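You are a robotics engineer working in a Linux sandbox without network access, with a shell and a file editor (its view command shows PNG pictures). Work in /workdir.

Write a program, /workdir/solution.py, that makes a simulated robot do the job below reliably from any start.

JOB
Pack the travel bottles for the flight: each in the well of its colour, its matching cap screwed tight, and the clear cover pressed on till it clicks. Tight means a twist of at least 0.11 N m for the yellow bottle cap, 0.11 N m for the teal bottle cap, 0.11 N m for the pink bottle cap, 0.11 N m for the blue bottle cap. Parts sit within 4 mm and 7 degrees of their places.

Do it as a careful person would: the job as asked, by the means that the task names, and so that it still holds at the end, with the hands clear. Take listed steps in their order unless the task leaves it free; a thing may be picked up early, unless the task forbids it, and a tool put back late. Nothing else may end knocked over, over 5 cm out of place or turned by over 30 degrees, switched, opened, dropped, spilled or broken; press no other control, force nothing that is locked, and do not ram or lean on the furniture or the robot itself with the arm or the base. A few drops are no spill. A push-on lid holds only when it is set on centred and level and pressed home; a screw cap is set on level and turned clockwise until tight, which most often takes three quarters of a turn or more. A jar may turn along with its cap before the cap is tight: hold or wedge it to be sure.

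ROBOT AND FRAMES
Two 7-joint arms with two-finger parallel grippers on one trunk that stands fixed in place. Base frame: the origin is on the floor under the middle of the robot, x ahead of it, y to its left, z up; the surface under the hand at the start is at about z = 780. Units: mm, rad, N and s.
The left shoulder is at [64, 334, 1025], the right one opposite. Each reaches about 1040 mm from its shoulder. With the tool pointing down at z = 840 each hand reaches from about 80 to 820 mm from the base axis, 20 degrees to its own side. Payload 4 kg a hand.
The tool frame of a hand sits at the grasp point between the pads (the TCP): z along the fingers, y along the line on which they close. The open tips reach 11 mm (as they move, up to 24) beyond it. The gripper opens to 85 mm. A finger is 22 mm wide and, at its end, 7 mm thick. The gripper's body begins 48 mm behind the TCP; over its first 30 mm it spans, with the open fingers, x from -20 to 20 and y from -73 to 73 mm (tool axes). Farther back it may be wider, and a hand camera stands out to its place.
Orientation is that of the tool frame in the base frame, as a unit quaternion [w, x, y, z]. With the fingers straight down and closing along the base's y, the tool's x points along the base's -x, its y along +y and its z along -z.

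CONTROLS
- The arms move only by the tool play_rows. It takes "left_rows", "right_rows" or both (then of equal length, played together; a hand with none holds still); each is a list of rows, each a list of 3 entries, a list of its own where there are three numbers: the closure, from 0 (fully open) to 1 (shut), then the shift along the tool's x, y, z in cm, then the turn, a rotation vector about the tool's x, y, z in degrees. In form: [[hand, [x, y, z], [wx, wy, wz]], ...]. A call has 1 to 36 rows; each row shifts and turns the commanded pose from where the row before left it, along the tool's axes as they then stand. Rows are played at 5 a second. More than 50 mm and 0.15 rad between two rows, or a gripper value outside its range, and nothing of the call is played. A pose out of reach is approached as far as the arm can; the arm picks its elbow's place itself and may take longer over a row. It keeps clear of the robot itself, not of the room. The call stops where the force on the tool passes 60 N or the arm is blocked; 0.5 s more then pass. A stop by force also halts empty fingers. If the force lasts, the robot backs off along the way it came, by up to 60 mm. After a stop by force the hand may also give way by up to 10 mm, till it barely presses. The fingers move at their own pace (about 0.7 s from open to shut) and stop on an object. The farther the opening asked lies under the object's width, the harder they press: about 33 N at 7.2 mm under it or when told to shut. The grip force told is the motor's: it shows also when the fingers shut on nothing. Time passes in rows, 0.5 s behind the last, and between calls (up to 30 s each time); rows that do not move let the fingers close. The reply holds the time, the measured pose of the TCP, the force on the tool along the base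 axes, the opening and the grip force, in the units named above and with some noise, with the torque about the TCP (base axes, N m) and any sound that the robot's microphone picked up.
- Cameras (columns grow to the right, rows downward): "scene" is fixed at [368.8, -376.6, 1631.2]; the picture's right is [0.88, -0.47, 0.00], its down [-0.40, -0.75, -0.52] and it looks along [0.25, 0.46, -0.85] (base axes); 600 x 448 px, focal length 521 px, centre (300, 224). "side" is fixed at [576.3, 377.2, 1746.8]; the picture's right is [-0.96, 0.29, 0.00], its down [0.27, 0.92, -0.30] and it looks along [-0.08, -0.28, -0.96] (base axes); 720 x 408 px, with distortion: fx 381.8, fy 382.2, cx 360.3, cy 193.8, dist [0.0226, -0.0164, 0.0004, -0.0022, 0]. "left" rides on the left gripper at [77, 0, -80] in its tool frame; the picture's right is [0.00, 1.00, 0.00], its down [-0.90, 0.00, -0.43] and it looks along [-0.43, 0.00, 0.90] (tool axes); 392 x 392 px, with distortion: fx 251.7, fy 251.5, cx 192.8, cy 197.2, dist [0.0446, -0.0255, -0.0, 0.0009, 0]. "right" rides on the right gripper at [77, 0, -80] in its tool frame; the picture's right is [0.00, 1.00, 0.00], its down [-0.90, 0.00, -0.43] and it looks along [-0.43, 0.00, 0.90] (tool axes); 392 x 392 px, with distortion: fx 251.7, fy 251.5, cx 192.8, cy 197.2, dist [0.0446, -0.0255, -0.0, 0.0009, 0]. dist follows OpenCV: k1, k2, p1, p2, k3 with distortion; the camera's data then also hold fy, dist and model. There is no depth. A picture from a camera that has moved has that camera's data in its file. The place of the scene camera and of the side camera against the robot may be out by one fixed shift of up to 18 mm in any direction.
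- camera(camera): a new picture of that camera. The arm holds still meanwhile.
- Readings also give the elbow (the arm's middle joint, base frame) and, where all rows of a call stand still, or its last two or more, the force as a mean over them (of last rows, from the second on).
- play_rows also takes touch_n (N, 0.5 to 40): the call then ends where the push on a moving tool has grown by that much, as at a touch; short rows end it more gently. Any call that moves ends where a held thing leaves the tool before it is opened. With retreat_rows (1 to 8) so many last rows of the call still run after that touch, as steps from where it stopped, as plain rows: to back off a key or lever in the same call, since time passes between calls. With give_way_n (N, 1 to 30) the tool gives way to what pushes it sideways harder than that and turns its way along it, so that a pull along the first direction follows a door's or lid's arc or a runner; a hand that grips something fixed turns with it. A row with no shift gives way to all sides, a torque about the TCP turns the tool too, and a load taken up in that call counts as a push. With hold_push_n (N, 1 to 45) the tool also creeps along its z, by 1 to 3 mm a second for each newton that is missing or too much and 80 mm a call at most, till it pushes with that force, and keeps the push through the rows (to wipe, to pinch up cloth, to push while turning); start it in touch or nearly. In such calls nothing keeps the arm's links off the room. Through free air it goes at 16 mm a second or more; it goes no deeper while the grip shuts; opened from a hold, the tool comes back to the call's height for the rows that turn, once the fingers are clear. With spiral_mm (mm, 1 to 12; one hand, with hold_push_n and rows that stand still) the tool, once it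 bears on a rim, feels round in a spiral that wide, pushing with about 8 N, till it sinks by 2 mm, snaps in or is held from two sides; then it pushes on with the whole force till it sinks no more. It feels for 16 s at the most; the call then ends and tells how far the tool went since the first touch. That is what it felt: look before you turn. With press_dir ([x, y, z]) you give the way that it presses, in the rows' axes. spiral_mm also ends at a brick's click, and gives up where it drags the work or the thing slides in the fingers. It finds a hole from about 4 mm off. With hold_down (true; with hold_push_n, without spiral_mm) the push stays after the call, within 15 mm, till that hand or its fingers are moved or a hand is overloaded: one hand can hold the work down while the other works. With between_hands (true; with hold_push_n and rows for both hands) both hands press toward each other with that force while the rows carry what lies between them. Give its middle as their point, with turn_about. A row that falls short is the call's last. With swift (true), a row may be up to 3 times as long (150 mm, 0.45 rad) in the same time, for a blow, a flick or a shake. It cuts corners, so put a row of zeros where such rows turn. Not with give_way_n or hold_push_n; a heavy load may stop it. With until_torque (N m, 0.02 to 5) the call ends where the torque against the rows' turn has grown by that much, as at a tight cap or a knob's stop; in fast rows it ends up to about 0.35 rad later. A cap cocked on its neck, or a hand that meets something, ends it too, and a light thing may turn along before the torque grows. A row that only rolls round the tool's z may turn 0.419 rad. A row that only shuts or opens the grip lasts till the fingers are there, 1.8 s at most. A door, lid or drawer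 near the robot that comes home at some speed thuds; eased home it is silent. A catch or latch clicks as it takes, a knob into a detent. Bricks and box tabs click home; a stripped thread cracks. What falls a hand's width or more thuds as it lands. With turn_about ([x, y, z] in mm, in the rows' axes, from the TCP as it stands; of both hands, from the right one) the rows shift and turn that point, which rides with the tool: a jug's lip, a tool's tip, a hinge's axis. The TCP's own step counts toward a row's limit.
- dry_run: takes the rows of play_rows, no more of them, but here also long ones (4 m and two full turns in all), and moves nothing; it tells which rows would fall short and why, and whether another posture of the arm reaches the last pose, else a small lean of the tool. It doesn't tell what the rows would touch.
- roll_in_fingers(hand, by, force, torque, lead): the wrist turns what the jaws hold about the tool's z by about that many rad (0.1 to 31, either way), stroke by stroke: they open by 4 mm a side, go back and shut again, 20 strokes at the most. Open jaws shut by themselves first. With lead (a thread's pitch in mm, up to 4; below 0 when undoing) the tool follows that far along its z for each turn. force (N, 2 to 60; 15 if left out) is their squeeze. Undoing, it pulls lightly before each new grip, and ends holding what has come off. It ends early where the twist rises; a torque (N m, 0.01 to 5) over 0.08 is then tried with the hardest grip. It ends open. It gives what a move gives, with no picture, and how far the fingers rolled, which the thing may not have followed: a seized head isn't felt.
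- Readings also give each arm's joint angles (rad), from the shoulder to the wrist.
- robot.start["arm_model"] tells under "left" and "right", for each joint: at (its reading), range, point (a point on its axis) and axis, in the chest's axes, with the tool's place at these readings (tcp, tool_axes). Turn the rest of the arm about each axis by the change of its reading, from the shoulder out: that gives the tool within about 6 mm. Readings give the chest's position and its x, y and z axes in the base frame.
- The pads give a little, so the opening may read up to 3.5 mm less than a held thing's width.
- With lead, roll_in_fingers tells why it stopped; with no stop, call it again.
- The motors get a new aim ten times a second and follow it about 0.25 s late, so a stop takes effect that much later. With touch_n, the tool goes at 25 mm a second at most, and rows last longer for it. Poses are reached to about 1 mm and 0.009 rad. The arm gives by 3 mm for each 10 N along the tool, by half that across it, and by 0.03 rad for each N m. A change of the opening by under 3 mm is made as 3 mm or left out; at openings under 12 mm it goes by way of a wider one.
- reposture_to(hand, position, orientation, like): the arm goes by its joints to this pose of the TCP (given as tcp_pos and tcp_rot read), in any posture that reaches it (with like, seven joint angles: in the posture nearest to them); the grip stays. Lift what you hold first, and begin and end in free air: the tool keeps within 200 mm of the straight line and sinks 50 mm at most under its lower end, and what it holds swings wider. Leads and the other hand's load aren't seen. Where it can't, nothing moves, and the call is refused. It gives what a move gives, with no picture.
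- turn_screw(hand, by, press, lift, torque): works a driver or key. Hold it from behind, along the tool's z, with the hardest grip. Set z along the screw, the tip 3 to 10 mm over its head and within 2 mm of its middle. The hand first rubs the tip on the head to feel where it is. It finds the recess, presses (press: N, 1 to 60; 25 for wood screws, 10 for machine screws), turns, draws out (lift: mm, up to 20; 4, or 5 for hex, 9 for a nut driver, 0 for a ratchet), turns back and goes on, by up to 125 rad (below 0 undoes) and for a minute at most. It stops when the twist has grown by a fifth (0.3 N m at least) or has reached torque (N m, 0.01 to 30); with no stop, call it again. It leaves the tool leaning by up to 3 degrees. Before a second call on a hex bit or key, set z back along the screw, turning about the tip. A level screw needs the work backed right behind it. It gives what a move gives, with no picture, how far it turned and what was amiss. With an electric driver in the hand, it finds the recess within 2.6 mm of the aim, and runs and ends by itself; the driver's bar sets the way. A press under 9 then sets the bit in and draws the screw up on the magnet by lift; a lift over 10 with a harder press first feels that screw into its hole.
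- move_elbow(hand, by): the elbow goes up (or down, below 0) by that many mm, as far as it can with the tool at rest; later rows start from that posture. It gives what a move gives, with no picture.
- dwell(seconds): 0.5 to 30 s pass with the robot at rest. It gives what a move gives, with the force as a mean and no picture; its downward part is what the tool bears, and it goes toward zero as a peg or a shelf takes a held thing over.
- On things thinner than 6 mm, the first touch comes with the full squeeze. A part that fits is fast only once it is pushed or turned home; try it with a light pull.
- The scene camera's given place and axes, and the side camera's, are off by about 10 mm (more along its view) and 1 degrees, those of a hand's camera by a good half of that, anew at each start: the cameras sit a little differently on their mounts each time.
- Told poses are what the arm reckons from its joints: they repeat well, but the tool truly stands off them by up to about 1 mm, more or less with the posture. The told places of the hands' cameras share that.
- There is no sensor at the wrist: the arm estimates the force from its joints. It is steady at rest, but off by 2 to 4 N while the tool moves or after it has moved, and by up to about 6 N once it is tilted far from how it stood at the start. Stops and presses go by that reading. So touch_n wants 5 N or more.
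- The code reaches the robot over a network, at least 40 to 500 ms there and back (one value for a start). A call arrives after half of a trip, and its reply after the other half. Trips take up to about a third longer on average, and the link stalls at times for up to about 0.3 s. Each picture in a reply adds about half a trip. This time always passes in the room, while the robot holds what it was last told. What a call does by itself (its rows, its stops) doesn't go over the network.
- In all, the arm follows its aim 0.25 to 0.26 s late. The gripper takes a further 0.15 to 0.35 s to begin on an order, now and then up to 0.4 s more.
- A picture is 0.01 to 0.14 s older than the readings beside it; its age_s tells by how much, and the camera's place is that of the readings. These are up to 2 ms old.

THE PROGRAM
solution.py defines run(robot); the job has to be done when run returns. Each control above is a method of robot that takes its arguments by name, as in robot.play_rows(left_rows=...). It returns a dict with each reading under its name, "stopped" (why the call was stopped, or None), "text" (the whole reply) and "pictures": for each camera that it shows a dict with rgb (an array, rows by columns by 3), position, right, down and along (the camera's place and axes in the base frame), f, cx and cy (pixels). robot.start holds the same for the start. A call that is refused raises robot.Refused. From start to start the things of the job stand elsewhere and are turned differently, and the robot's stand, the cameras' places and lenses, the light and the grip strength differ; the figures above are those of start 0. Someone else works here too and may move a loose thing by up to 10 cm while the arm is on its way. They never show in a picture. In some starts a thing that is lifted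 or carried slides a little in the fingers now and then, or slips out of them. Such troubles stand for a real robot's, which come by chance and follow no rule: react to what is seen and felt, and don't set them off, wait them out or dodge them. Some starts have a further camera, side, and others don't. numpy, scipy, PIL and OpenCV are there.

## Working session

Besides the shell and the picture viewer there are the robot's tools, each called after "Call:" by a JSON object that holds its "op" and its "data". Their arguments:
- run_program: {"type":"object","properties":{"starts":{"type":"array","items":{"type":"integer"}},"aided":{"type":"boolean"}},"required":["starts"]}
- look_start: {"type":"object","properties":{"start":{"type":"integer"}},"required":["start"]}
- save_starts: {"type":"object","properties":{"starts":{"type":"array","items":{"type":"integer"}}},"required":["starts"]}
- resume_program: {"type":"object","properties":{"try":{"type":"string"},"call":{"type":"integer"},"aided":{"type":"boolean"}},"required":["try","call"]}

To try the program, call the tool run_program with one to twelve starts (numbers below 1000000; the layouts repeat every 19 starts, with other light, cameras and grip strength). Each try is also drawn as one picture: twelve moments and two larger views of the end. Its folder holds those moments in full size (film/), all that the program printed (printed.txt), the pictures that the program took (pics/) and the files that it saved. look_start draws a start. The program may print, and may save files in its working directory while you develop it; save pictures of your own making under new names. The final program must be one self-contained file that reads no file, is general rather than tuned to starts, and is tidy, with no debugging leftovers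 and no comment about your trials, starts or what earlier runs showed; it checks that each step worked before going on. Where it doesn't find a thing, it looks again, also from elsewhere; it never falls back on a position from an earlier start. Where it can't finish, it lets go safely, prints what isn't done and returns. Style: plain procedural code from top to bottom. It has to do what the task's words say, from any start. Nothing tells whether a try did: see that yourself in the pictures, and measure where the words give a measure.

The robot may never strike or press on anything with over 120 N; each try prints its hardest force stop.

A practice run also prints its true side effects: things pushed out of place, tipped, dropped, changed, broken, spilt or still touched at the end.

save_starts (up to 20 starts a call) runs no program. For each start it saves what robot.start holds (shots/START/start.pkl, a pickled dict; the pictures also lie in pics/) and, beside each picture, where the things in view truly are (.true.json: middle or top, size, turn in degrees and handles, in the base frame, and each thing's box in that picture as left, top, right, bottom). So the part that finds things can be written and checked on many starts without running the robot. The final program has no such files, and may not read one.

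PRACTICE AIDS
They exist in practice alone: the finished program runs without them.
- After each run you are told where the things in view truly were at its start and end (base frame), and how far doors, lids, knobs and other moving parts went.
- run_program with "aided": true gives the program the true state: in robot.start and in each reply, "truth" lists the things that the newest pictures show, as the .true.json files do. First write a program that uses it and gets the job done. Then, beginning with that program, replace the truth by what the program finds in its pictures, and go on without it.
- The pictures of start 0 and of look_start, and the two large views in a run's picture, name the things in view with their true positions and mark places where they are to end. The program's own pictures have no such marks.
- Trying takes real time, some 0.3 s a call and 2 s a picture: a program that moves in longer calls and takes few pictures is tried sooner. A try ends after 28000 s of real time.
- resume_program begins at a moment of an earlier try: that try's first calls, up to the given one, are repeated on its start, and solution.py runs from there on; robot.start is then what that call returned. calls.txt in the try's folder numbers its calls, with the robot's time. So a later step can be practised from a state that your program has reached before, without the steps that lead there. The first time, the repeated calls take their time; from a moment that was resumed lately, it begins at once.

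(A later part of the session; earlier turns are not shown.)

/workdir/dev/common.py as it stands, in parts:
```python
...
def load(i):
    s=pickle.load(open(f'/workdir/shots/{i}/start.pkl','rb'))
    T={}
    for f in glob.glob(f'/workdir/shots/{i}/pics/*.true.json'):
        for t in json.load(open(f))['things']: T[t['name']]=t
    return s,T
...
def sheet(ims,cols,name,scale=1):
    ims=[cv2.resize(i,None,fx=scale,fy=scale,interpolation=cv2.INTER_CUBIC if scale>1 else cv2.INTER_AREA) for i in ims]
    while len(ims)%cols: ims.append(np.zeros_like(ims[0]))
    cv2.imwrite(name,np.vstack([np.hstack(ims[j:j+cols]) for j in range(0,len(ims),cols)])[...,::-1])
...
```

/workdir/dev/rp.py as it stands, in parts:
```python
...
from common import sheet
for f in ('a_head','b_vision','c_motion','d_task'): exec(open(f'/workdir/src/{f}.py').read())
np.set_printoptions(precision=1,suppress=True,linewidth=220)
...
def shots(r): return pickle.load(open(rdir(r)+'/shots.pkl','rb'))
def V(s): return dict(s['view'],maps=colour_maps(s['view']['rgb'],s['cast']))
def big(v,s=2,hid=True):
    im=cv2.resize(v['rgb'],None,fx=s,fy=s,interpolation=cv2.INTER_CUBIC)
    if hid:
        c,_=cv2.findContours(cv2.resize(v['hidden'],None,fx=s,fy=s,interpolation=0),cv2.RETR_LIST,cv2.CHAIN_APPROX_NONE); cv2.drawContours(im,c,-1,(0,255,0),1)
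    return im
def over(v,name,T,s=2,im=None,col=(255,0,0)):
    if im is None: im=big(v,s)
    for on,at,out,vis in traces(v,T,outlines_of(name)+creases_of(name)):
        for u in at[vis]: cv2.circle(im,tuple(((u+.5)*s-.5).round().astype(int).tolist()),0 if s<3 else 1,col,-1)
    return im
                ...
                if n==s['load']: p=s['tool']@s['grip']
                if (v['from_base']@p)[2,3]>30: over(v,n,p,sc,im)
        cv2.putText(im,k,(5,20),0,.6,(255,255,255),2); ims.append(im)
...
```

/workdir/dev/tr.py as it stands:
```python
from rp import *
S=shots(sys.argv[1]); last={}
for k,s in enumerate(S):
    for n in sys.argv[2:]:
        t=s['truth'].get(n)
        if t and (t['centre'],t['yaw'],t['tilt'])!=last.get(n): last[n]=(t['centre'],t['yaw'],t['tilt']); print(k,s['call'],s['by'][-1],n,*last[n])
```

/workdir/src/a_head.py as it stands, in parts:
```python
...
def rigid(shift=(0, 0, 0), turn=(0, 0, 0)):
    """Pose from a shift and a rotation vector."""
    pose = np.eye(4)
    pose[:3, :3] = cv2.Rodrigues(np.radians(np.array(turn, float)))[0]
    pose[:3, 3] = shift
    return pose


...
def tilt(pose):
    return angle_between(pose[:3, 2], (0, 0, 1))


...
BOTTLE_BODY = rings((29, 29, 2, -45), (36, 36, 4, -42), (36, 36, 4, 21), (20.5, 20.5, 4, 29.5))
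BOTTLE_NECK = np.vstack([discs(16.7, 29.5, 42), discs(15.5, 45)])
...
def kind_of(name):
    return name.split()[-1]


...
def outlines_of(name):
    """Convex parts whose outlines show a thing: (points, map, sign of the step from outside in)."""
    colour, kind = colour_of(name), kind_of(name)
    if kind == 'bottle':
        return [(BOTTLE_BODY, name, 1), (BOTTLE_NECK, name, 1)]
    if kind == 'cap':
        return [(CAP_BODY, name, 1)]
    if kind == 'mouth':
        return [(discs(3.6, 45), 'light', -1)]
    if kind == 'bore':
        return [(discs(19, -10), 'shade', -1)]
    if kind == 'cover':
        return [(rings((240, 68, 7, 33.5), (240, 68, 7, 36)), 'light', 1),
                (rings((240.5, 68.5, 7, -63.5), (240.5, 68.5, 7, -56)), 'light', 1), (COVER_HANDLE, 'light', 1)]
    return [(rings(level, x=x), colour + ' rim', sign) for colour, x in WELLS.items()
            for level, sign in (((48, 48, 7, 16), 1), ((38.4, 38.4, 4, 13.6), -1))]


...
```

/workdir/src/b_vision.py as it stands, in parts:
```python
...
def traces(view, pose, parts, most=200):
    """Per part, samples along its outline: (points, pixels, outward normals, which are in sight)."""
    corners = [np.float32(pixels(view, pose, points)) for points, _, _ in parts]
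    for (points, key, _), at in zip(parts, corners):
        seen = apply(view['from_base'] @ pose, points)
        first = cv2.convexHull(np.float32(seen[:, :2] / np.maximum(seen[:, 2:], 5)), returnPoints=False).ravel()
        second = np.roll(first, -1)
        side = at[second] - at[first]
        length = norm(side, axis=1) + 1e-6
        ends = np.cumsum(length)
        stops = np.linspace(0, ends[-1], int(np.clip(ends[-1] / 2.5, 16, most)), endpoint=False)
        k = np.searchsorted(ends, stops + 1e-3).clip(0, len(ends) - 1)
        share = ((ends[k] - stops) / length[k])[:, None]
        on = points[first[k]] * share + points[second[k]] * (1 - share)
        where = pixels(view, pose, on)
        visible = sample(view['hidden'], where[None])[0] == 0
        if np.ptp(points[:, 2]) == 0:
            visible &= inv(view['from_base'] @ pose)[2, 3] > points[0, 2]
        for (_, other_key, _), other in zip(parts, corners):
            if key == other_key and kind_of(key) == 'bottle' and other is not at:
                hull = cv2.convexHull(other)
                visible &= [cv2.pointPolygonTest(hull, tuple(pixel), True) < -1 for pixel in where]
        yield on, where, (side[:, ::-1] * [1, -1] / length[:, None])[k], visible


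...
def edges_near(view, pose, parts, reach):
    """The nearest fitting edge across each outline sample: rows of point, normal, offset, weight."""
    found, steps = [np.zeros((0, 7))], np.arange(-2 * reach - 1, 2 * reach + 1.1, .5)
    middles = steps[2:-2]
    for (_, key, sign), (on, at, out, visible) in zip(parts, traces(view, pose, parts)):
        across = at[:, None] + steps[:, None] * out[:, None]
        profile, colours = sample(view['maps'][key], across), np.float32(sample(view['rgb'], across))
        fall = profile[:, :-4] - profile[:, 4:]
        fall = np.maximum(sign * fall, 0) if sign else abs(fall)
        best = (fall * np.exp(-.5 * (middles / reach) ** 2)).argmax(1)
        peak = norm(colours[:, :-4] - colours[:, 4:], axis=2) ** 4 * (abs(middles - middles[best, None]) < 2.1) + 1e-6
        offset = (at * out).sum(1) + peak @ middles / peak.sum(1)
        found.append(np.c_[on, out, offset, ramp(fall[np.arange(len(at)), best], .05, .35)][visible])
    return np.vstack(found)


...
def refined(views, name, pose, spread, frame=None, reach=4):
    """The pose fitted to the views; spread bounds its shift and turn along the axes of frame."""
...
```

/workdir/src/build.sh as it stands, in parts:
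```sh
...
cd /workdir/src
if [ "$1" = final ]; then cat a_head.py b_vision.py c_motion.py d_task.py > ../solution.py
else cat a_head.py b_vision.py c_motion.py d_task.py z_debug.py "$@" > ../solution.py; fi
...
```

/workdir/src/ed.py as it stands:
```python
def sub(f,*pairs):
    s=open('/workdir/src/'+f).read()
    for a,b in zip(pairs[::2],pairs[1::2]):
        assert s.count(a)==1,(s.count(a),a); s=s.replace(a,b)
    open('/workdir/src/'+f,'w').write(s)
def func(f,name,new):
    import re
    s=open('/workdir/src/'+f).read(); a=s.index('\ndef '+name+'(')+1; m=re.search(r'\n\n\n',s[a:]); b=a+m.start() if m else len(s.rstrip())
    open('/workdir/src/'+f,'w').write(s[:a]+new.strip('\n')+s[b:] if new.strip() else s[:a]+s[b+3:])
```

```bash
cd /workdir; n=$(grep "STEP blue cap" runs/019_start9/log.txt | tail -1 | awk '{print $1}'); dev/lg 19_9 $n 400 q | grep -E "until|follow blue" | sed "s/{'until_torque': 0.3}//"; cd dev; python tr.py 19_13 caddy;  python tr.py 19_12 caddy; cd ..;  n=$(grep "STEP teal cap" runs/019_start13/log.txt | tail -1 | awk '{print $1}'); dev/lg 19_13 $n $((n+60)) q | grep -E "until|follow teal|neck|lowered" | sed "s/{'until_torque': 0.3}//"
```

```text
348 follow blue cap 1.00 [0.8 -1.3 1.1] [616.5 199.6 798.2] tilt 0.1 yaw 3.7 ERR [1.5 -0.4 -0.8] T0 y-90.0
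362 follow blue cap 1.00 [0.8 0. -0. ] [693. -143.9 887.1] tilt 0.0 yaw 0.1 ERR [1. 0.1 1.1] T0 y-141.0
366 . r 32  [693.6 -144. 903.8 -43.7 0.2 -0.1] w 28.8 F [-1.5 -2.8 -0.9] Mz -0.29 q [0.4 1. 0.4 0.7 -0.3 1.5 -0.9] 
370 . r 32  [692.8 -143.7 902.7 -43.5 0. 0.1] w 28.3 F [-0.1 -0.9 1.3] Mz -0.19 q [0.4 1. 0.4 0.8 -0.3 1.4 -0.9] 
374 . r 32  [693.2 -144.3 903.1 -43.5 0.4 0.3] w 28.8 F [0.9 -1. -0.3] Mz -0.27 q [0.4 1. 0.4 0.8 -0.3 1.4 -0.9] 
378 . r 32  [693.1 -143.7 901.9 -43.4 -0.1 0.1] w 28.8 F [0.2 -2.2 1.4] Mz -0.25 q [0.4 1. 0.4 0.8 -0.3 1.4 -0.9] 
382 . r 32  [693.3 -144. 901.3 53.5 -0.5 0.2] w 28.3 F [-0.2 -1. 1. ] Mz -0.6 q [0.3 1. 0.1 0.8 -0.1 1.4 0.7] STOP 7
383 . r 26  [693.2 -143.8 901.4 50.6 -0.5 0.2] w 28.3 F [-2.4 -0.3 0.7] Mz -0.3 q [0.3 1. 0.1 0.8 -0.1 1.4 0.6] STOP 3
387 follow blue cap 1.00 [1.6 0.4 -1.4] [694.6 -143.5 881.5] tilt 0.1 yaw -0.0 ERR [1.6 -0.5 -0.5] T0 y74.0
0 7 look_at caddy [599.0, -53.0, 805.0] -90.0 0
49 256 screw_cap caddy [600.0, -52.0, 805.0] -91.0 0
54 315 screw_cap caddy [602.0, -54.0, 805.0] -91.0 0
59 377 screw_cap caddy [604.0, -53.0, 805.0] -91.0 0
64 438 screw_cap caddy [609.0, -55.0, 805.0] -93.0 0
0 7 look_at caddy [695.0, -10.0, 805.0] -90.0 0
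54 315 screw_cap caddy [697.0, -11.0, 805.0] -91.0 0
62 394 screw_cap caddy [696.0, -11.0, 805.0] -91.0 0
67 455 screw_cap caddy [701.0, -14.0, 805.0] -95.0 0
264 follow teal cap 1.00 [-0.9 0.2 -1.4] [527.8 277.1 796.5] tilt 0.1 yaw -5.0 ERR [-1.2 0.1 -2.5] T0 y-90.0
270 neck [0.9 -1.8 -0. ] 1.00 [601.5 -25.8 842.3] tilt 0.1 yaw -90.6 ERR [0.5 -0.8 0.3] T0 y-90.0
272 lowered teal cap -2.1
281 follow teal cap 1.00 [0. -0.5 0.1] [601. -26.2 884.7] tilt 0.0 yaw -0.0 ERR [-1. -1.2 -1.3] T0 y-85.0
285 . r 32  [600.9 -26.1 902.5 -30.7 0.5 0.1] w 28.9 F [-2.1 1. 0.6] Mz 0.15 q [0.6 0.9 0.2 1. -0.2 1.3 -1. ] 
289 . r 32  [600.6 -25.4 900.3 -30.7 0. 0.6] w 28.9 F [-1. 3.4 0. ] Mz 0.0 q [0.6 0.9 0.2 1. -0.2 1.3 -0.9] 
293 . r 32  [600.4 -25.6 900.2 -30.5 0.1 -0.3] w 28.3 F [-1.8 1.6 1.9] Mz 0.01 q [0.6 0.9 0.2 1. -0.2 1.3 -1. ] 
297 . r 32  [598.6 -26.2 899.1 -30.7 0.1 -0. ] w 28.9 F [-1.9 0.6 -0.7] Mz 0.04 q [0.6 0.9 0.2 1. -0.2 1.3 -0.9] 
301 . r 32  [600. -26. 899. 26.8 -0.1 -0.4] w 28.9 F [0. -1.5 0.1] Mz 0.17 q [0.5 0.9 0. 1. 0. 1.3 -0. ] STOP 17
302 . r 16  [599.9 -25. 898.5 -30.6 -0.2 -0.2] w 28.9 F [-1.5 -1.1 1.2] Mz 0.03 q [0.6 0.9 0.2 1. -0.2 1.3 -0.9] 
306 . r 32  [600.5 -25.5 898. -30. 0.6 0.3] w 28.9 F [-2.1 0.5 -0.2] Mz 0.18 q [0.6 0.9 0.2 1. -0.2 1.3 -0.9] 
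310 . r 32  [600.7 -25.9 899. 83.8 -0.5 0. ] w 28.9 F [-1.8 -0.8 1.1] Mz 0.06 q [0.4 0.9 -0.2 1. 0.2 1.3 0.8] STOP 3
311 . r 30  [601.4 -26.3 899. 81. -0.8 -0.1] w 28.9 F [0.3 -0.7 0.5] Mz 0.06 q [0.4 0.9 -0.2 1. 0.2 1.3 0.8] STOP 3
315 follow teal cap 0.96 [2.6 -0.5 -0. ] [603.6 -26.8 880.7] tilt 0.0 yaw 0.0 ERR [0.6 -0.8 0.7] T0 y-88.0
```

```bash
cd /workdir; ls runs/019_start12/film; python -c "
import cv2; a=cv2.imread('runs/019_start12/film.png'); print(a.shape); h=a.shape[0]; cv2.imwrite('dev/o.png',a[int(h*.58):])"
```

```text
00_0s.png
01_40s.png
02_65s.png
03_114s.png
04_161s.png
05_232s.png
06_292s.png
07_409s.png
08_570s.png
09_751s.png
10_838s.png
11_931s.png
(1000, 1280, 3)
```

View /workdir/dev/o.png

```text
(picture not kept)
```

```bash
cd /workdir; cat > dev/turns.py <<'E'
import re,sys,glob
for d in sorted(sum((glob.glob('/workdir/runs/%03d_*'%int(a)) for a in sys.argv[1:]),[])):
    out=[]; prev=0
    for l in open(d+'/log.txt'):
        if 'lowered' in l and 'cap' in l or 'STEP' in l and 'cap' in l and not out: out.append([0,[]])
        m=re.search(r'\. [lr] \d+ (\{.*\})? *\[([^\]]*)\]',l)
        if m:
            y=float(m[2].split()[3])
            if 'until' in l:
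                out[-1][0]+=prev-y
                if 'stopped' in l: out[-1][1].append(round(out[-1][0]))
            prev=y
    print(d[-12:],[o[1] for o in out if o[0]])
E
python dev/turns.py 17 19; dev/lg 19_20 136 156 q | cut -c1-160 | grep -v picture; echo; dev/lg 19_3 126 143 q | cut -c1-160| grep -v picture;  grep -h "reach" runs/019_start{20,3,12,13}/log.txt | sed 's/.*the arm can=//; s/(1 is.*//' | cut -c1-80 | sed 's/.*: //' | sort | uniq -c
```

```text
s/017_start0 [[717, 734, 735], [707, 726, 727], [535, 719, 725, 727], [726, 729]]
/017_start12 []
/017_start13 [[726, 727]]
s/017_start8 [[728, 730], [728, 730], [724, 728], [699, 726, 729]]
/019_start12 [[718, 730, 733], [726, 727], [726, 728], [708, 725, 728]]
/019_start13 [[727, 730], [543, 725, 728], [149, 710, 726, 728], [434, 727, 729]]
/019_start20 []
s/019_start3 []
s/019_start5 []
s/019_start9 [[726, 728], [726, 728], [719, 726, 732], [503, 506]]
137 . r 13 [399.2 -194.7 841.6 90.2 -0.2 -0. ] w 34.9 F [0.4 -0.6 0. ] Mz -0.01 q [0.3 0.4 -0.1 2.1 0.1 0.6 1.1] 
138 grip blue bottle shift [-0.7 0.5 0.9] turn [0. -1.7 0.1] 0.66 [399.6 -181.4 830.8] tilt 88.4 yaw -90.5 ERR [-0.4 -0.4 -1.2] T90 y-180.0
139 . r 2 [399.8 -193. 842.2 90.7 -1.5 -0.4] w 34.9 F [-0.2 -0.2 0. ] Mz -0.11 q [0.3 0.4 -0.1 2.1 0. 0.6 1.2] 
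140 . r 2 {'touch_n': 6} [399.6 -193.7 807.8 90.2 -1.8 -0. ] w 34.9 F [-1.2 -0.6 2.1] Mz -0.29 q [0.3 0.5 -0.1 2.1 0. 0.5 1.2] STOP 2
140 lowered blue bottle -8.9
141 . r 2 [399.6 -193.7 807.8 90.2 -1.8 -0. ] w 44.8 F [-1. -0.6 1.4] Mz -0.3 q [0.3 0.5 -0.1 2.1 0. 0.5 1.2] 
142 . r 4 [399.4 -195.7 863. 90.2 -1.8 -0. ] w 44.8 F [-0.3 -0.1 1.1] Mz -0.2 q [0.3 0.4 -0.1 2.1 0. 0.7 1.2] 
142 STEP blue bottle
144 . r 3 [399.1 -195.9 964.1 90.2 -1.8 -0.2] w 44.8 F [-1.2 0.9 -0.8] Mz -0.03 q [0.2 0.2 -0.1 1.9 0. 1. 1.2] 
145 . r 15 [349.6 -179.5 964.5 0.1 -17. 0.2] w 84.8 F [1. 0.7 -0.5] Mz -0.28 q [0.5 -0. -0.2 2.2 0.3 0.7 -0.8] 
146 see blue bottle 0.92 [400.5 -179.5 796.3] tilt 89.9 yaw -107.2 ERR [0.5 0.5 -1.7] T90 y-180.0
146 plan blue bottle 1 0.0s None
146 plan blue bottle 24 0.1s ('right', ([400.5, -202.7, 805.5, 90.1, -44.9, 0. ]), ([407.9, -175.4, 856.4, 30.2, 45. , -0. ]))
148 . r 1 [349.6 -179.5 964.4 0.1 -16.9 0.2] w 84.8 F [1. 0.9 -0.8] Mz -0.28 q [0.5 -0. -0.2 2.2 0.3 0.7 -0.8] 
149 . r 17 [399.6 -248.8 851. 90.1 -44.6 0.2] w 57.5 F [1.9 -1.2 0.1] Mz 0.1 q [2. -1. 2.1 2.1 0.1 0.6 1.7] 
150 follow blue bottle 0.98 [-0.1 0.4 1.6] [400.4 -179.1 797.9] tilt 90.0 yaw -28.1 ERR [0.4 0.9 -0.1] T90 y-180.0
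151 . r 3 {'touch_n': 10} [401.1 -202.2 807. 89.8 -45. -0.2] w 57.5 F [0. -1.4 0.2] Mz -0.07 q [2.2 -1.1 2.2 2.2 0.1 0.4 1.7] 
152 . r 2 [400.7 -202.5 807.5 89.9 -45. -0.4] w 34.9 F [0.5 -1.1 0.6] Mz -0.03 q [2.2 -1.1 2.2 2.2 0.1 0.4 1.7] 
153 . r 3 [400. -202.6 832.8 89.9 -45. -0.2] w 34.9 F [1.3 -2.3 -1. ] Mz -0.18 q [2.1 -1. 2.1 2.2 0.1 0.4 1.7] 
155 . r 19 [408.4 -176.8 881. 30.4 44.9 0.4] w 34.9 F [-1.3 0.4 0. ] Mz -0.1 q [3.1 -1.3 1.8 1.3 0.8 2.1 -0.7] 
155 REPOSTURE [3.1 -1.3 1.8 1.3 0.8 2.1 -0.7]
156 . r 6 [408.4 -176.8 881.1 30.4 44.9 0.4] w 34.9 F [-1.2 0.3 0. ] Mz -0.11 q [3.1 -1.3 1.8 1.3 0.8 2.1 -0.7] right hand out of reach, approached as far as th
156 TROUBLE the arm fell short of its aim
156 TROUBLE reposture_to was refused: it found no way there; nothing moved

126 . r 15 [409.5 -180.2 963. 0.2 -16.9 -0. ] w 85.1 F [2.9 1.5 -0.2] Mz 0.1 q [0.5 0.1 -0. 2.1 0.2 0.7 -0.7] 
127 see pink bottle 0.94 [459.3 -181.2 797.6] tilt 89.9 yaw -61.4 ERR [0.3 -1.2 -0.4] T90 y90.0
127 plan pink bottle 1 0.0s None
127 plan pink bottle 24 0.1s ('right', ([459.5, -204.3, 806.9, 90.8, -44.9, -0.1]), ([468. , -175.4, 855.1, 30. , 45. , -0. ]))
129 . r 1 [409.6 -180.2 963.1 0.2 -16.9 -0. ] w 85.1 F [3. 1.4 -0.1] Mz 0.1 q [0.5 0.1 -0. 2.1 0.2 0.7 -0.7] 
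130 . r 17 [460.3 -250.1 852.7 91.1 -44.8 -0.7] w 58.5 F [3.6 1. 0.2] Mz 0.28 q [-0.7 0.8 -0.5 1.9 -0.5 0.8 2.3] 
131 follow pink bottle 0.99 [0.6 0.7 -0.8] [459.8 -180.5 796.9] tilt 89.8 yaw -83.6 ERR [0.8 -0.5 -1.1] T90 y90.0
132 . r 3 {'touch_n': 10} [458.7 -203.2 806. 90.4 -45.1 0.4] w 58.5 F [2.1 0.8 0. ] Mz 0.17 q [-0.6 0.9 -0.5 2. -0.6 0.6 2.3] 
133 . r 2 [459.5 -203.6 806.4 90.4 -45.1 0.4] w 34.4 F [1.9 0.5 -0.5] Mz 0.03 q [-0.6 0.9 -0.5 2. -0.6 0.6 2.3] 
134 . r 3 [459.7 -203.4 831.5 90.5 -45. 0.2] w 34.4 F [1.6 1.2 -3.7] Mz 0.08 q [-0.6 0.8 -0.6 2. -0.6 0.7 2.3] 
136 . r 19 [467.8 -175.6 880.7 30.1 45. -0.1] w 34.4 F [2.2 0.7 0.1] Mz -0.11 q [0.6 1.1 0.4 1. -0.2 1.9 0.3] 
137 TROUBLE the pink bottle does not show in the fingers as it should
138 . r 3 [468.2 -175.4 900.9 30.1 44.9 0. ] w 34.4 F [1.7 1.2 -2.1] Mz 0.15 q [0.6 1.1 0.4 0.9 -0.2 2. 0.3] 
140 . r 4 [468.2 -175.4 884.4 30.2 45.3 0. ] w 34.4 F [1. 0.5 0. ] Mz 0.05 q [0.6 1.1 0.4 0.9 -0.2 1.9 0.3] 
141 . r 3 {'touch_n': 6} [467.7 -175.3 848.6 30.1 45.3 0.1] w 34.4 F [1.9 1.5 1.3] Mz 0.09 q [0.6 1.1 0.4 1. -0.2 1.9 0.3] STOP 2
142 . r 2 [467.7 -175.3 848.6 30.1 45.3 0.1] w 44.5 F [1.9 1.7 1.2] Mz 0.1 q [0.6 1.1 0.4 1. -0.2 1.9 0.3] 
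143 . r 3 [496.5 -159.1 881.8 30.1 45.2 -0. ] w 44.5 F [0.8 1.5 -0.6] Mz 0.1 q [0.4 1.2 0.1 0.7 0. 2.1 0.1] right hand out of reach, approached as far as the ar
143 TROUBLE the arm fell short of its aim
     12 joint 1, 6 at its end 
     16 joint 6 at its end 
```

```bash
cd /workdir; dev/lg 19_5 64 118 | cut -c1-150 | grep -v "^64 see"; dev/lg 19_3 137 137; cd dev; cat > mp.py <<'E'
from rp import *
ims=[]
for a in sys.argv[1:]:
    r,c=a.split(':'); raw=c.endswith('r'); s=[s for s in shots(r) if s['call']<=int(c.rstrip('r'))][-1]; v=V(s); im=big(v,1,not raw)
    if not raw:
        for n,p in s['things'].items():
            if n==s['load']: p=s['tool']@s['grip']
            if n not in s['inside'] and (v['from_base']@p)[2,3]>30: over(v,n,p,1,im)
    cv2.putText(im,a,(5,20),0,.6,(255,255,255),2); ims.append(im)
sheet(ims,min(len(ims),4),'/workdir/dev/o.png')
E
python mp.py 19_5:93 19_5:93r 19_3:137 19_20:150
```

```text
65 picture 18
68 picture 19
68 mount right [5. 2.2 5.8] [0.1 0.4 -0.5] [644.8 -159.5 803.9] tilt 0.0 yaw -90.1 ERR [-0.2 0.5 -1.1] T0 y-90.0
68 see yellow bottle 0.82 [436.2 -452.6 799.8] tilt 90.1 yaw -22.6 ERR [0.2 1.4 1.8] T90 y9.0
68 see yellow bottle 0.70 [436.3 -453.4 799.3] tilt 90.1 yaw -36.9 ERR [0.3 0.6 1.3] T90 y9.0
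68 see yellow bottle 0.46 [662. -56.9 833.3] tilt 0.2 yaw 88.6 ERR [226. 397.1 35.3] T90 y9.0
68 see teal bottle 0.79 [438.1 -384.1 798.5] tilt 90.0 yaw -70.9 ERR [-0.9 0.9 0.5] T90 y-161.0
68 see teal bottle 0.86 [438.1 -383.7 799. ] tilt 90.0 yaw -33.8 ERR [-0.9 1.3 1. ] T90 y-161.0
68 see pink bottle 0.45 [636.6 -180.6 834. ] tilt 0.3 yaw 0.3 ERR [41.6 279.4 0. ] T0 y-90.0
68 see pink bottle 0.92 [594.8 -460.4 833. ] tilt 0.2 yaw 0.1 ERR [-0.2 -0.4 -1. ] T0 y-90.0
68 see pink bottle 0.89 [593.8 -460.1 833.6] tilt 0.1 yaw 89.6 ERR [-1.2 -0.1 -0.4] T0 y-90.0
68 see blue bottle 0.85 [704.5 -370.5 832.7] tilt 0.3 yaw -0.0 ERR [-0.5 -0.5 -1.3] T0 y-90.0
68 see yellow cap 0.85 [498.8 -111.5 795.5] tilt 24.0 yaw -179.8 ERR [0.8 0.5 0.5] T24 y-169.0
68 see yellow cap 0.83 [498.2 -111.9 794.5] tilt 24.0 yaw 177.9 ERR [0.2 0.1 -0.5] T24 y-169.0
68 see yellow cap 0.88 [498.6 -113.3 795.4] tilt 24.0 yaw 176.8 ERR [0.6 -1.3 0.4] T24 y-169.0
68 see yellow cap 0.31 [630.6 -53. 795.5] tilt 90.0 yaw -24.5 ERR [132.6 59. 0.5] T24 y-169.0
68 see yellow cap 0.90 [498.6 -111.7 795.3] tilt 24.0 yaw -178.4 ERR [0.6 0.3 0.3] T24 y-169.0
68 see teal cap 0.81 [501.9 211.6 794.7] tilt 90.0 yaw 145.6 ERR [0.9 0.6 -1.3] T29 y-90.0
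68 see teal cap 0.46 [642.9 -110. 795.5] tilt 90.0 yaw -178.5 ERR [141.9 -321. -0.5] T29 y-90.0
68 see teal cap 0.42 [630.7 -111.7 795.5] tilt 90.0 yaw -73.8 ERR [129.7 -322.7 -0.5] T29 y-90.0
68 see teal cap 0.45 [660.2 -153.7 795.3] tilt 90.0 yaw -178.8 ERR [159.2 -364.7 -0.7] T29 y-90.0
68 see teal cap 0.86 [501.8 211.9 795. ] tilt 24.0 yaw -178.6 ERR [0.8 0.9 -1. ] T29 y-90.0
68 see teal cap 0.81 [500.9 210.5 795. ] tilt 24.0 yaw 179.9 ERR [-0.1 -0.5 -1. ] T29 y-90.0
68 see teal cap 0.87 [500.6 210.9 795.6] tilt 90.0 yaw 12.4 ERR [-0.4 -0.1 -0.4] T29 y-90.0
68 see pink cap 0.44 [626.8 -205.5 795.4] tilt 90.0 yaw 173.9 ERR [128.8 -302.5 0.4] T23 y62.0
68 see pink cap 0.88 [498.6 97.8 794.6] tilt 24.0 yaw -177.4 ERR [0.6 0.8 -0.4] T23 y62.0
68 see pink cap 0.49 [628. -169.2 795.4] tilt 90.0 yaw 6.3 ERR [130. -266.2 0.4] T23 y62.0
68 see pink cap 0.80 [498.3 97.7 795.5] tilt 24.0 yaw -179.7 ERR [0.3 0.7 0.5] T23 y62.0
68 see pink cap 0.85 [499.1 97.5 794.5] tilt 24.0 yaw 179.7 ERR [1.1 0.5 -0.5] T23 y62.0
68 see pink cap 0.72 [498. 96.2 794.9] tilt 24.0 yaw 146.2 ERR [-0. -0.8 -0.1] T23 y62.0
68 see blue cap 0.91 [563.9 101.9 795.3] tilt 0.0 yaw -0.0 ERR [-1.1 1.9 -3.7] T0 y-90.0
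68 see blue cap 0.93 [565.4 101.8 795.5] tilt 0.0 yaw 1.7 ERR [0.4 1.8 -3.5] T0 y-90.0
68 see blue cap 0.87 [563. 100.9 794.9] tilt 0.0 yaw 0.5 ERR [-2. 0.9 -4.1] T0 y-90.0
68 see blue cap 0.88 [569.3 102.7 795.3] tilt 24.0 yaw -141.7 ERR [4.3 2.7 -3.7] T0 y-90.0
68 see blue cap 0.94 [565. 97.5 795.2] tilt 0.0 yaw 1.6 ERR [-0. -2.5 -3.8] T0 y-90.0
68 see blue cap 0.93 [562.9 97.7 795.2] tilt 0.0 yaw 1.5 ERR [-2.1 -2.3 -3.8] T0 y-90.0
68 see cover 0.46 [745.3 121.5 849.2] tilt 0.4 yaw 90.0 ERR [0.3 1.5 -2.8] T0 y-90.0
68 see cover 0.77 [745.3 120.6 850.1] tilt 0.6 yaw 89.9 ERR [0.3 0.6 -1.9] T0 y-90.0
68 see cover 0.54 [745.1 116.8 850.4] tilt 0.5 yaw 90.2 ERR [0.1 -3.2 -1.6] T0 y-90.0
68 STEP yellow bottle
71 picture 20
71 see yellow bottle 0.89 [436.2 -453. 797.1] tilt 90.0 yaw -103.2 ERR [0.2 1. -0.9] T90 y9.0
71 plan yellow bottle 1 0.0s None
71 plan yellow bottle 24 0.0s None
71 plan yellow bottle 16 0.0s ('right', ([422.3, -455.2, 807.1, 9. , 0. , -0.1]), ([400. , -194. , 815.9, 89.9, 0. , 0. ]))
75 picture 21
75 follow yellow bottle 1.00 [-0.1 -0.2 0.4] [436. -453.2 797.5] tilt 89.9 yaw -126.9 ERR [0. 0.8 -0.5] T90 y9.0
81 picture 22
81 grip yellow bottle shift [1.4 -1.4 2. ] turn [0. -2. -0.] 0.71 [397.3 -178.8 829.6] tilt 88.6 yaw -94.2 ERR [-0.7 1.2 -2.4] T91 y112.0
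83 lowered yellow bottle -9.1
85 STEP yellow bottle
89 picture 23
89 see yellow bottle 0.92 [400.9 -180. 796.6] tilt 89.6 yaw -75.8 ERR [-0.1 1. -1.4] T90 y90.0
89 plan yellow bottle 1 0.0s None
89 plan yellow bottle 24 0.1s ('right', ([400.7, -203.1, 805.9, 89.7, -44.6, -0.1]), ([408. , -175.4, 856.1, 29.9, 45. , -0. ]))
93 picture 24
93 TROUBLE the yellow bottle does not show where it should
98 REPOSTURE [3.1 -0.5 2.5 1.6 0.5 0.9 -0.7]
102 picture 25
102 see caddy 0.80 [644.4 -159.4 803.6] tilt 0.0 yaw -90.1 ERR [-0.6 0.6 -1.4] T0 y-90.0
102 STEP yellow bottle
105 picture 26
105 see yellow bottle 0.92 [317.2 -201. 798. ] tilt 90.1 yaw 162.9 ERR [-0.8 1. 0. ] T90 y90.0
108 picture 27
108 see yellow bottle 0.92 [317.1 -201.3 797.3] tilt 89.9 yaw -167.3 ERR [-0.9 0.7 -0.7] T90 y90.0
108 plan yellow bottle 1 0.0s None
108 plan yellow bottle 24 0.1s ('right', ([317.3, -224.5, 806.5, 90.1, -44.9, 0.4]), ([408. , -175.4, 856.1, 29.9, 45. , -0. ]))
112 picture 28
112 follow yellow bottle 1.00 [-0.1 0.6 -0.1] [317. -200.7 797.2] tilt 89.9 yaw -161.4 ERR [-1. 1.3 -0.8] T90 y90.0
117 REPOSTURE [3.1 -1.3 1.8 1.3 0.8 2.1 -0.7]
118 TROUBLE the arm fell short of its aim
118 TROUBLE reposture_to was refused: it found no way there; nothing moved
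137 picture 33
137 TROUBLE the pink bottle does not show in the fingers as it should
```

View /workdir/dev/o.png

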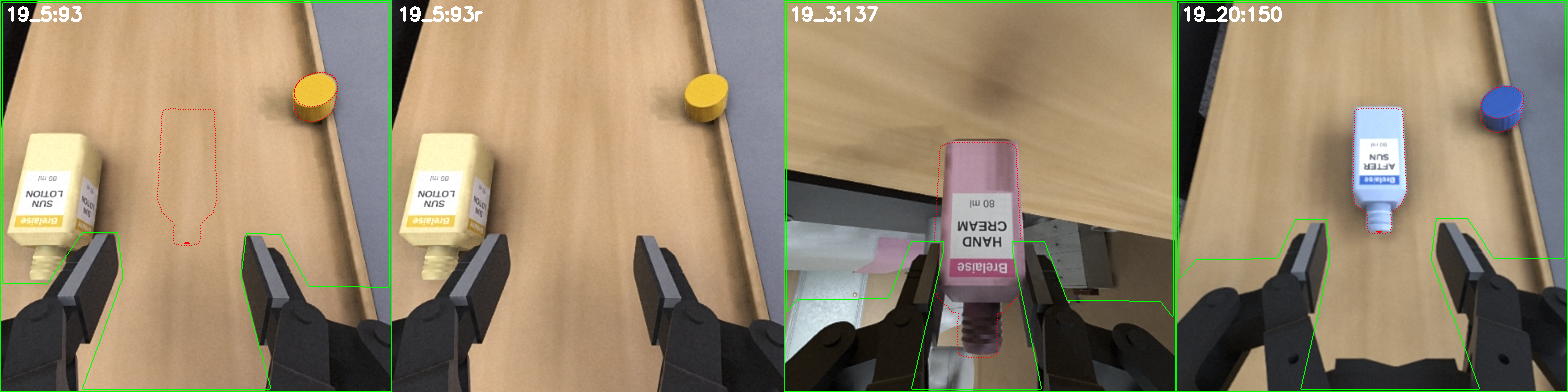

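```bash
cd /workdir/src; cat > /tmp/e.py <<'E'
import sys; sys.path.insert(0,'/workdir/src')
from ed import *
sub('a_head.py',"""    if kind == 'bottle':
        return [(BOTTLE_BODY, name, 1)""","""    if name == 'held bottle':
        return [(BOTTLE_BODY, 'light', 0), (BOTTLE_NECK, 'light', 0)]
    if kind == 'bottle':
        return [(BOTTLE_BODY, name, 1)""",
'''(points, map, sign of the step from outside in)."""''','''(points, map, sign of the step inward or 0 for any edge)."""''')
sub('b_vision.py',"""        fall = profile[:, :-4] - profile[:, 4:]
        fall = np.maximum(sign * fall, 0) if sign else abs(fall)
""","""        change = norm(colours[:, :-4] - colours[:, 4:], axis=2)
        fall = np.maximum(sign * (profile[:, :-4] - profile[:, 4:]), 0)
        fall = fall if sign else change / (colours[:, 2:-2].mean(2) + 10)
""","peak = norm(colours[:, :-4] - colours[:, 4:], axis=2) ** 4","peak = change ** 4",
"""        for (_, other_key, _), other in zip(parts, corners):
            if key == other_key and kind_of(key) == 'bottle' and other is not at:
                hull = cv2.convexHull(other)
                visible &= [cv2.pointPolygonTest(hull, tuple(pixel), True) < -1 for pixel in where]
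""","""        if points is BOTTLE_BODY or points is BOTTLE_NECK:
            other = cv2.convexHull(corners[points is BOTTLE_BODY])
            visible &= [cv2.pointPolygonTest(other, tuple(pixel), True) < -1 for pixel in where]
""","for (points, key, _), at in zip(parts, corners)","for (points, _, _), at in zip(parts, corners)")
E
python /tmp/e.py; cd ../dev; cat > g1.py <<'E'
from rp import *
def mg(s,v,name):
    pads, fits = s['tool'] @ rigid((0, 0, 10)), []
    swings = [0] if kind_of(name) == 'cap' else [0, -10, 10, -22, 22]
    for swing, slide in product(swings, (0, 7)):
        guess = pads @ rigid((0, 0, slide), (0, swing, 0)) @ inv(pads) @ s['tool'] @ s['grip']
        agreement, pose = refined([v], name, guess, (.5, 1, 4, .2, len(swings) / 2, .2), pads, 6)
        fits.append((agreement + .04 * (swing == slide == 0), pose))
    return max(fits, key=lambda result: result[0])
R=[]
for d in sorted(sum((glob.glob('/workdir/runs/%03d_*'%int(a)) for a in sys.argv[1:]),[])):
    for s in pickle.load(open(d+'/shots.pkl','rb')):
        if s['load'] and s['by'][-1]=='carry':
            t=s['truth'][s['load']]; p=s['tool']@s['grip']; Rt=s['tool'][:3,:3]
            e0=np.r_[(p[:3,3]-t['centre'])@Rt,tilt(p)-t['tilt']]
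            if norm(e0)>4: print('SLIP?',d[-11:],s['call'],s['load'],e0)
            if 'bottle' in s['load']:
                v=V(s); o=[e0]
                for n in s['load'],'held bottle':
                    a,q=mg(s,v,n); o.append(np.r_[(q[:3,3]-t['centre'])@Rt,Rotation.from_matrix((inv(s['tool'])@q@inv(s['grip']))[:3,:3]).as_rotvec(degrees=True)[1]])
                R.append(o)
R=np.array(R); print(len(R)); print(R.mean(0)); print(R.std(0)); print(abs(R).max(0))
E
python g1.py 17 19
```

```text
SLIP? 017_start13 223 teal cap [  -8.6    0.4    0.5 -159.8]
SLIP? 017_start13 249 teal cap [  -0.4    0.7   -0.7 -178.7]
SLIP? /017_start8 209 pink cap [  0.1   0.2   0.5 -24.7]
SLIP? 019_start12 256 teal cap [  1.8   0.1   1.2 -22.9]
SLIP? 019_start12 331 pink cap [ -1.2  -0.6  -2.5 -21.9]
SLIP? /019_start9 159 yellow cap [  2.3  -0.9  -0.7 -30.9]
49
[[ 0.6 -0.2 -0.3 -0.1]
 [ 0.1  0.7  0.9 -0.4]
 [ 0.3  0.7  0.6 -0.2]]
[[0.9 0.5 1.1 0.5]
 [0.9 0.8 2.2 1.9]
 [0.9 0.8 1.9 1.6]]
[[2.4 1.3 2.6 1.7]
 [1.6 2.3 6.6 5.7]
 [2.7 2.3 5.4 5.3]]
```

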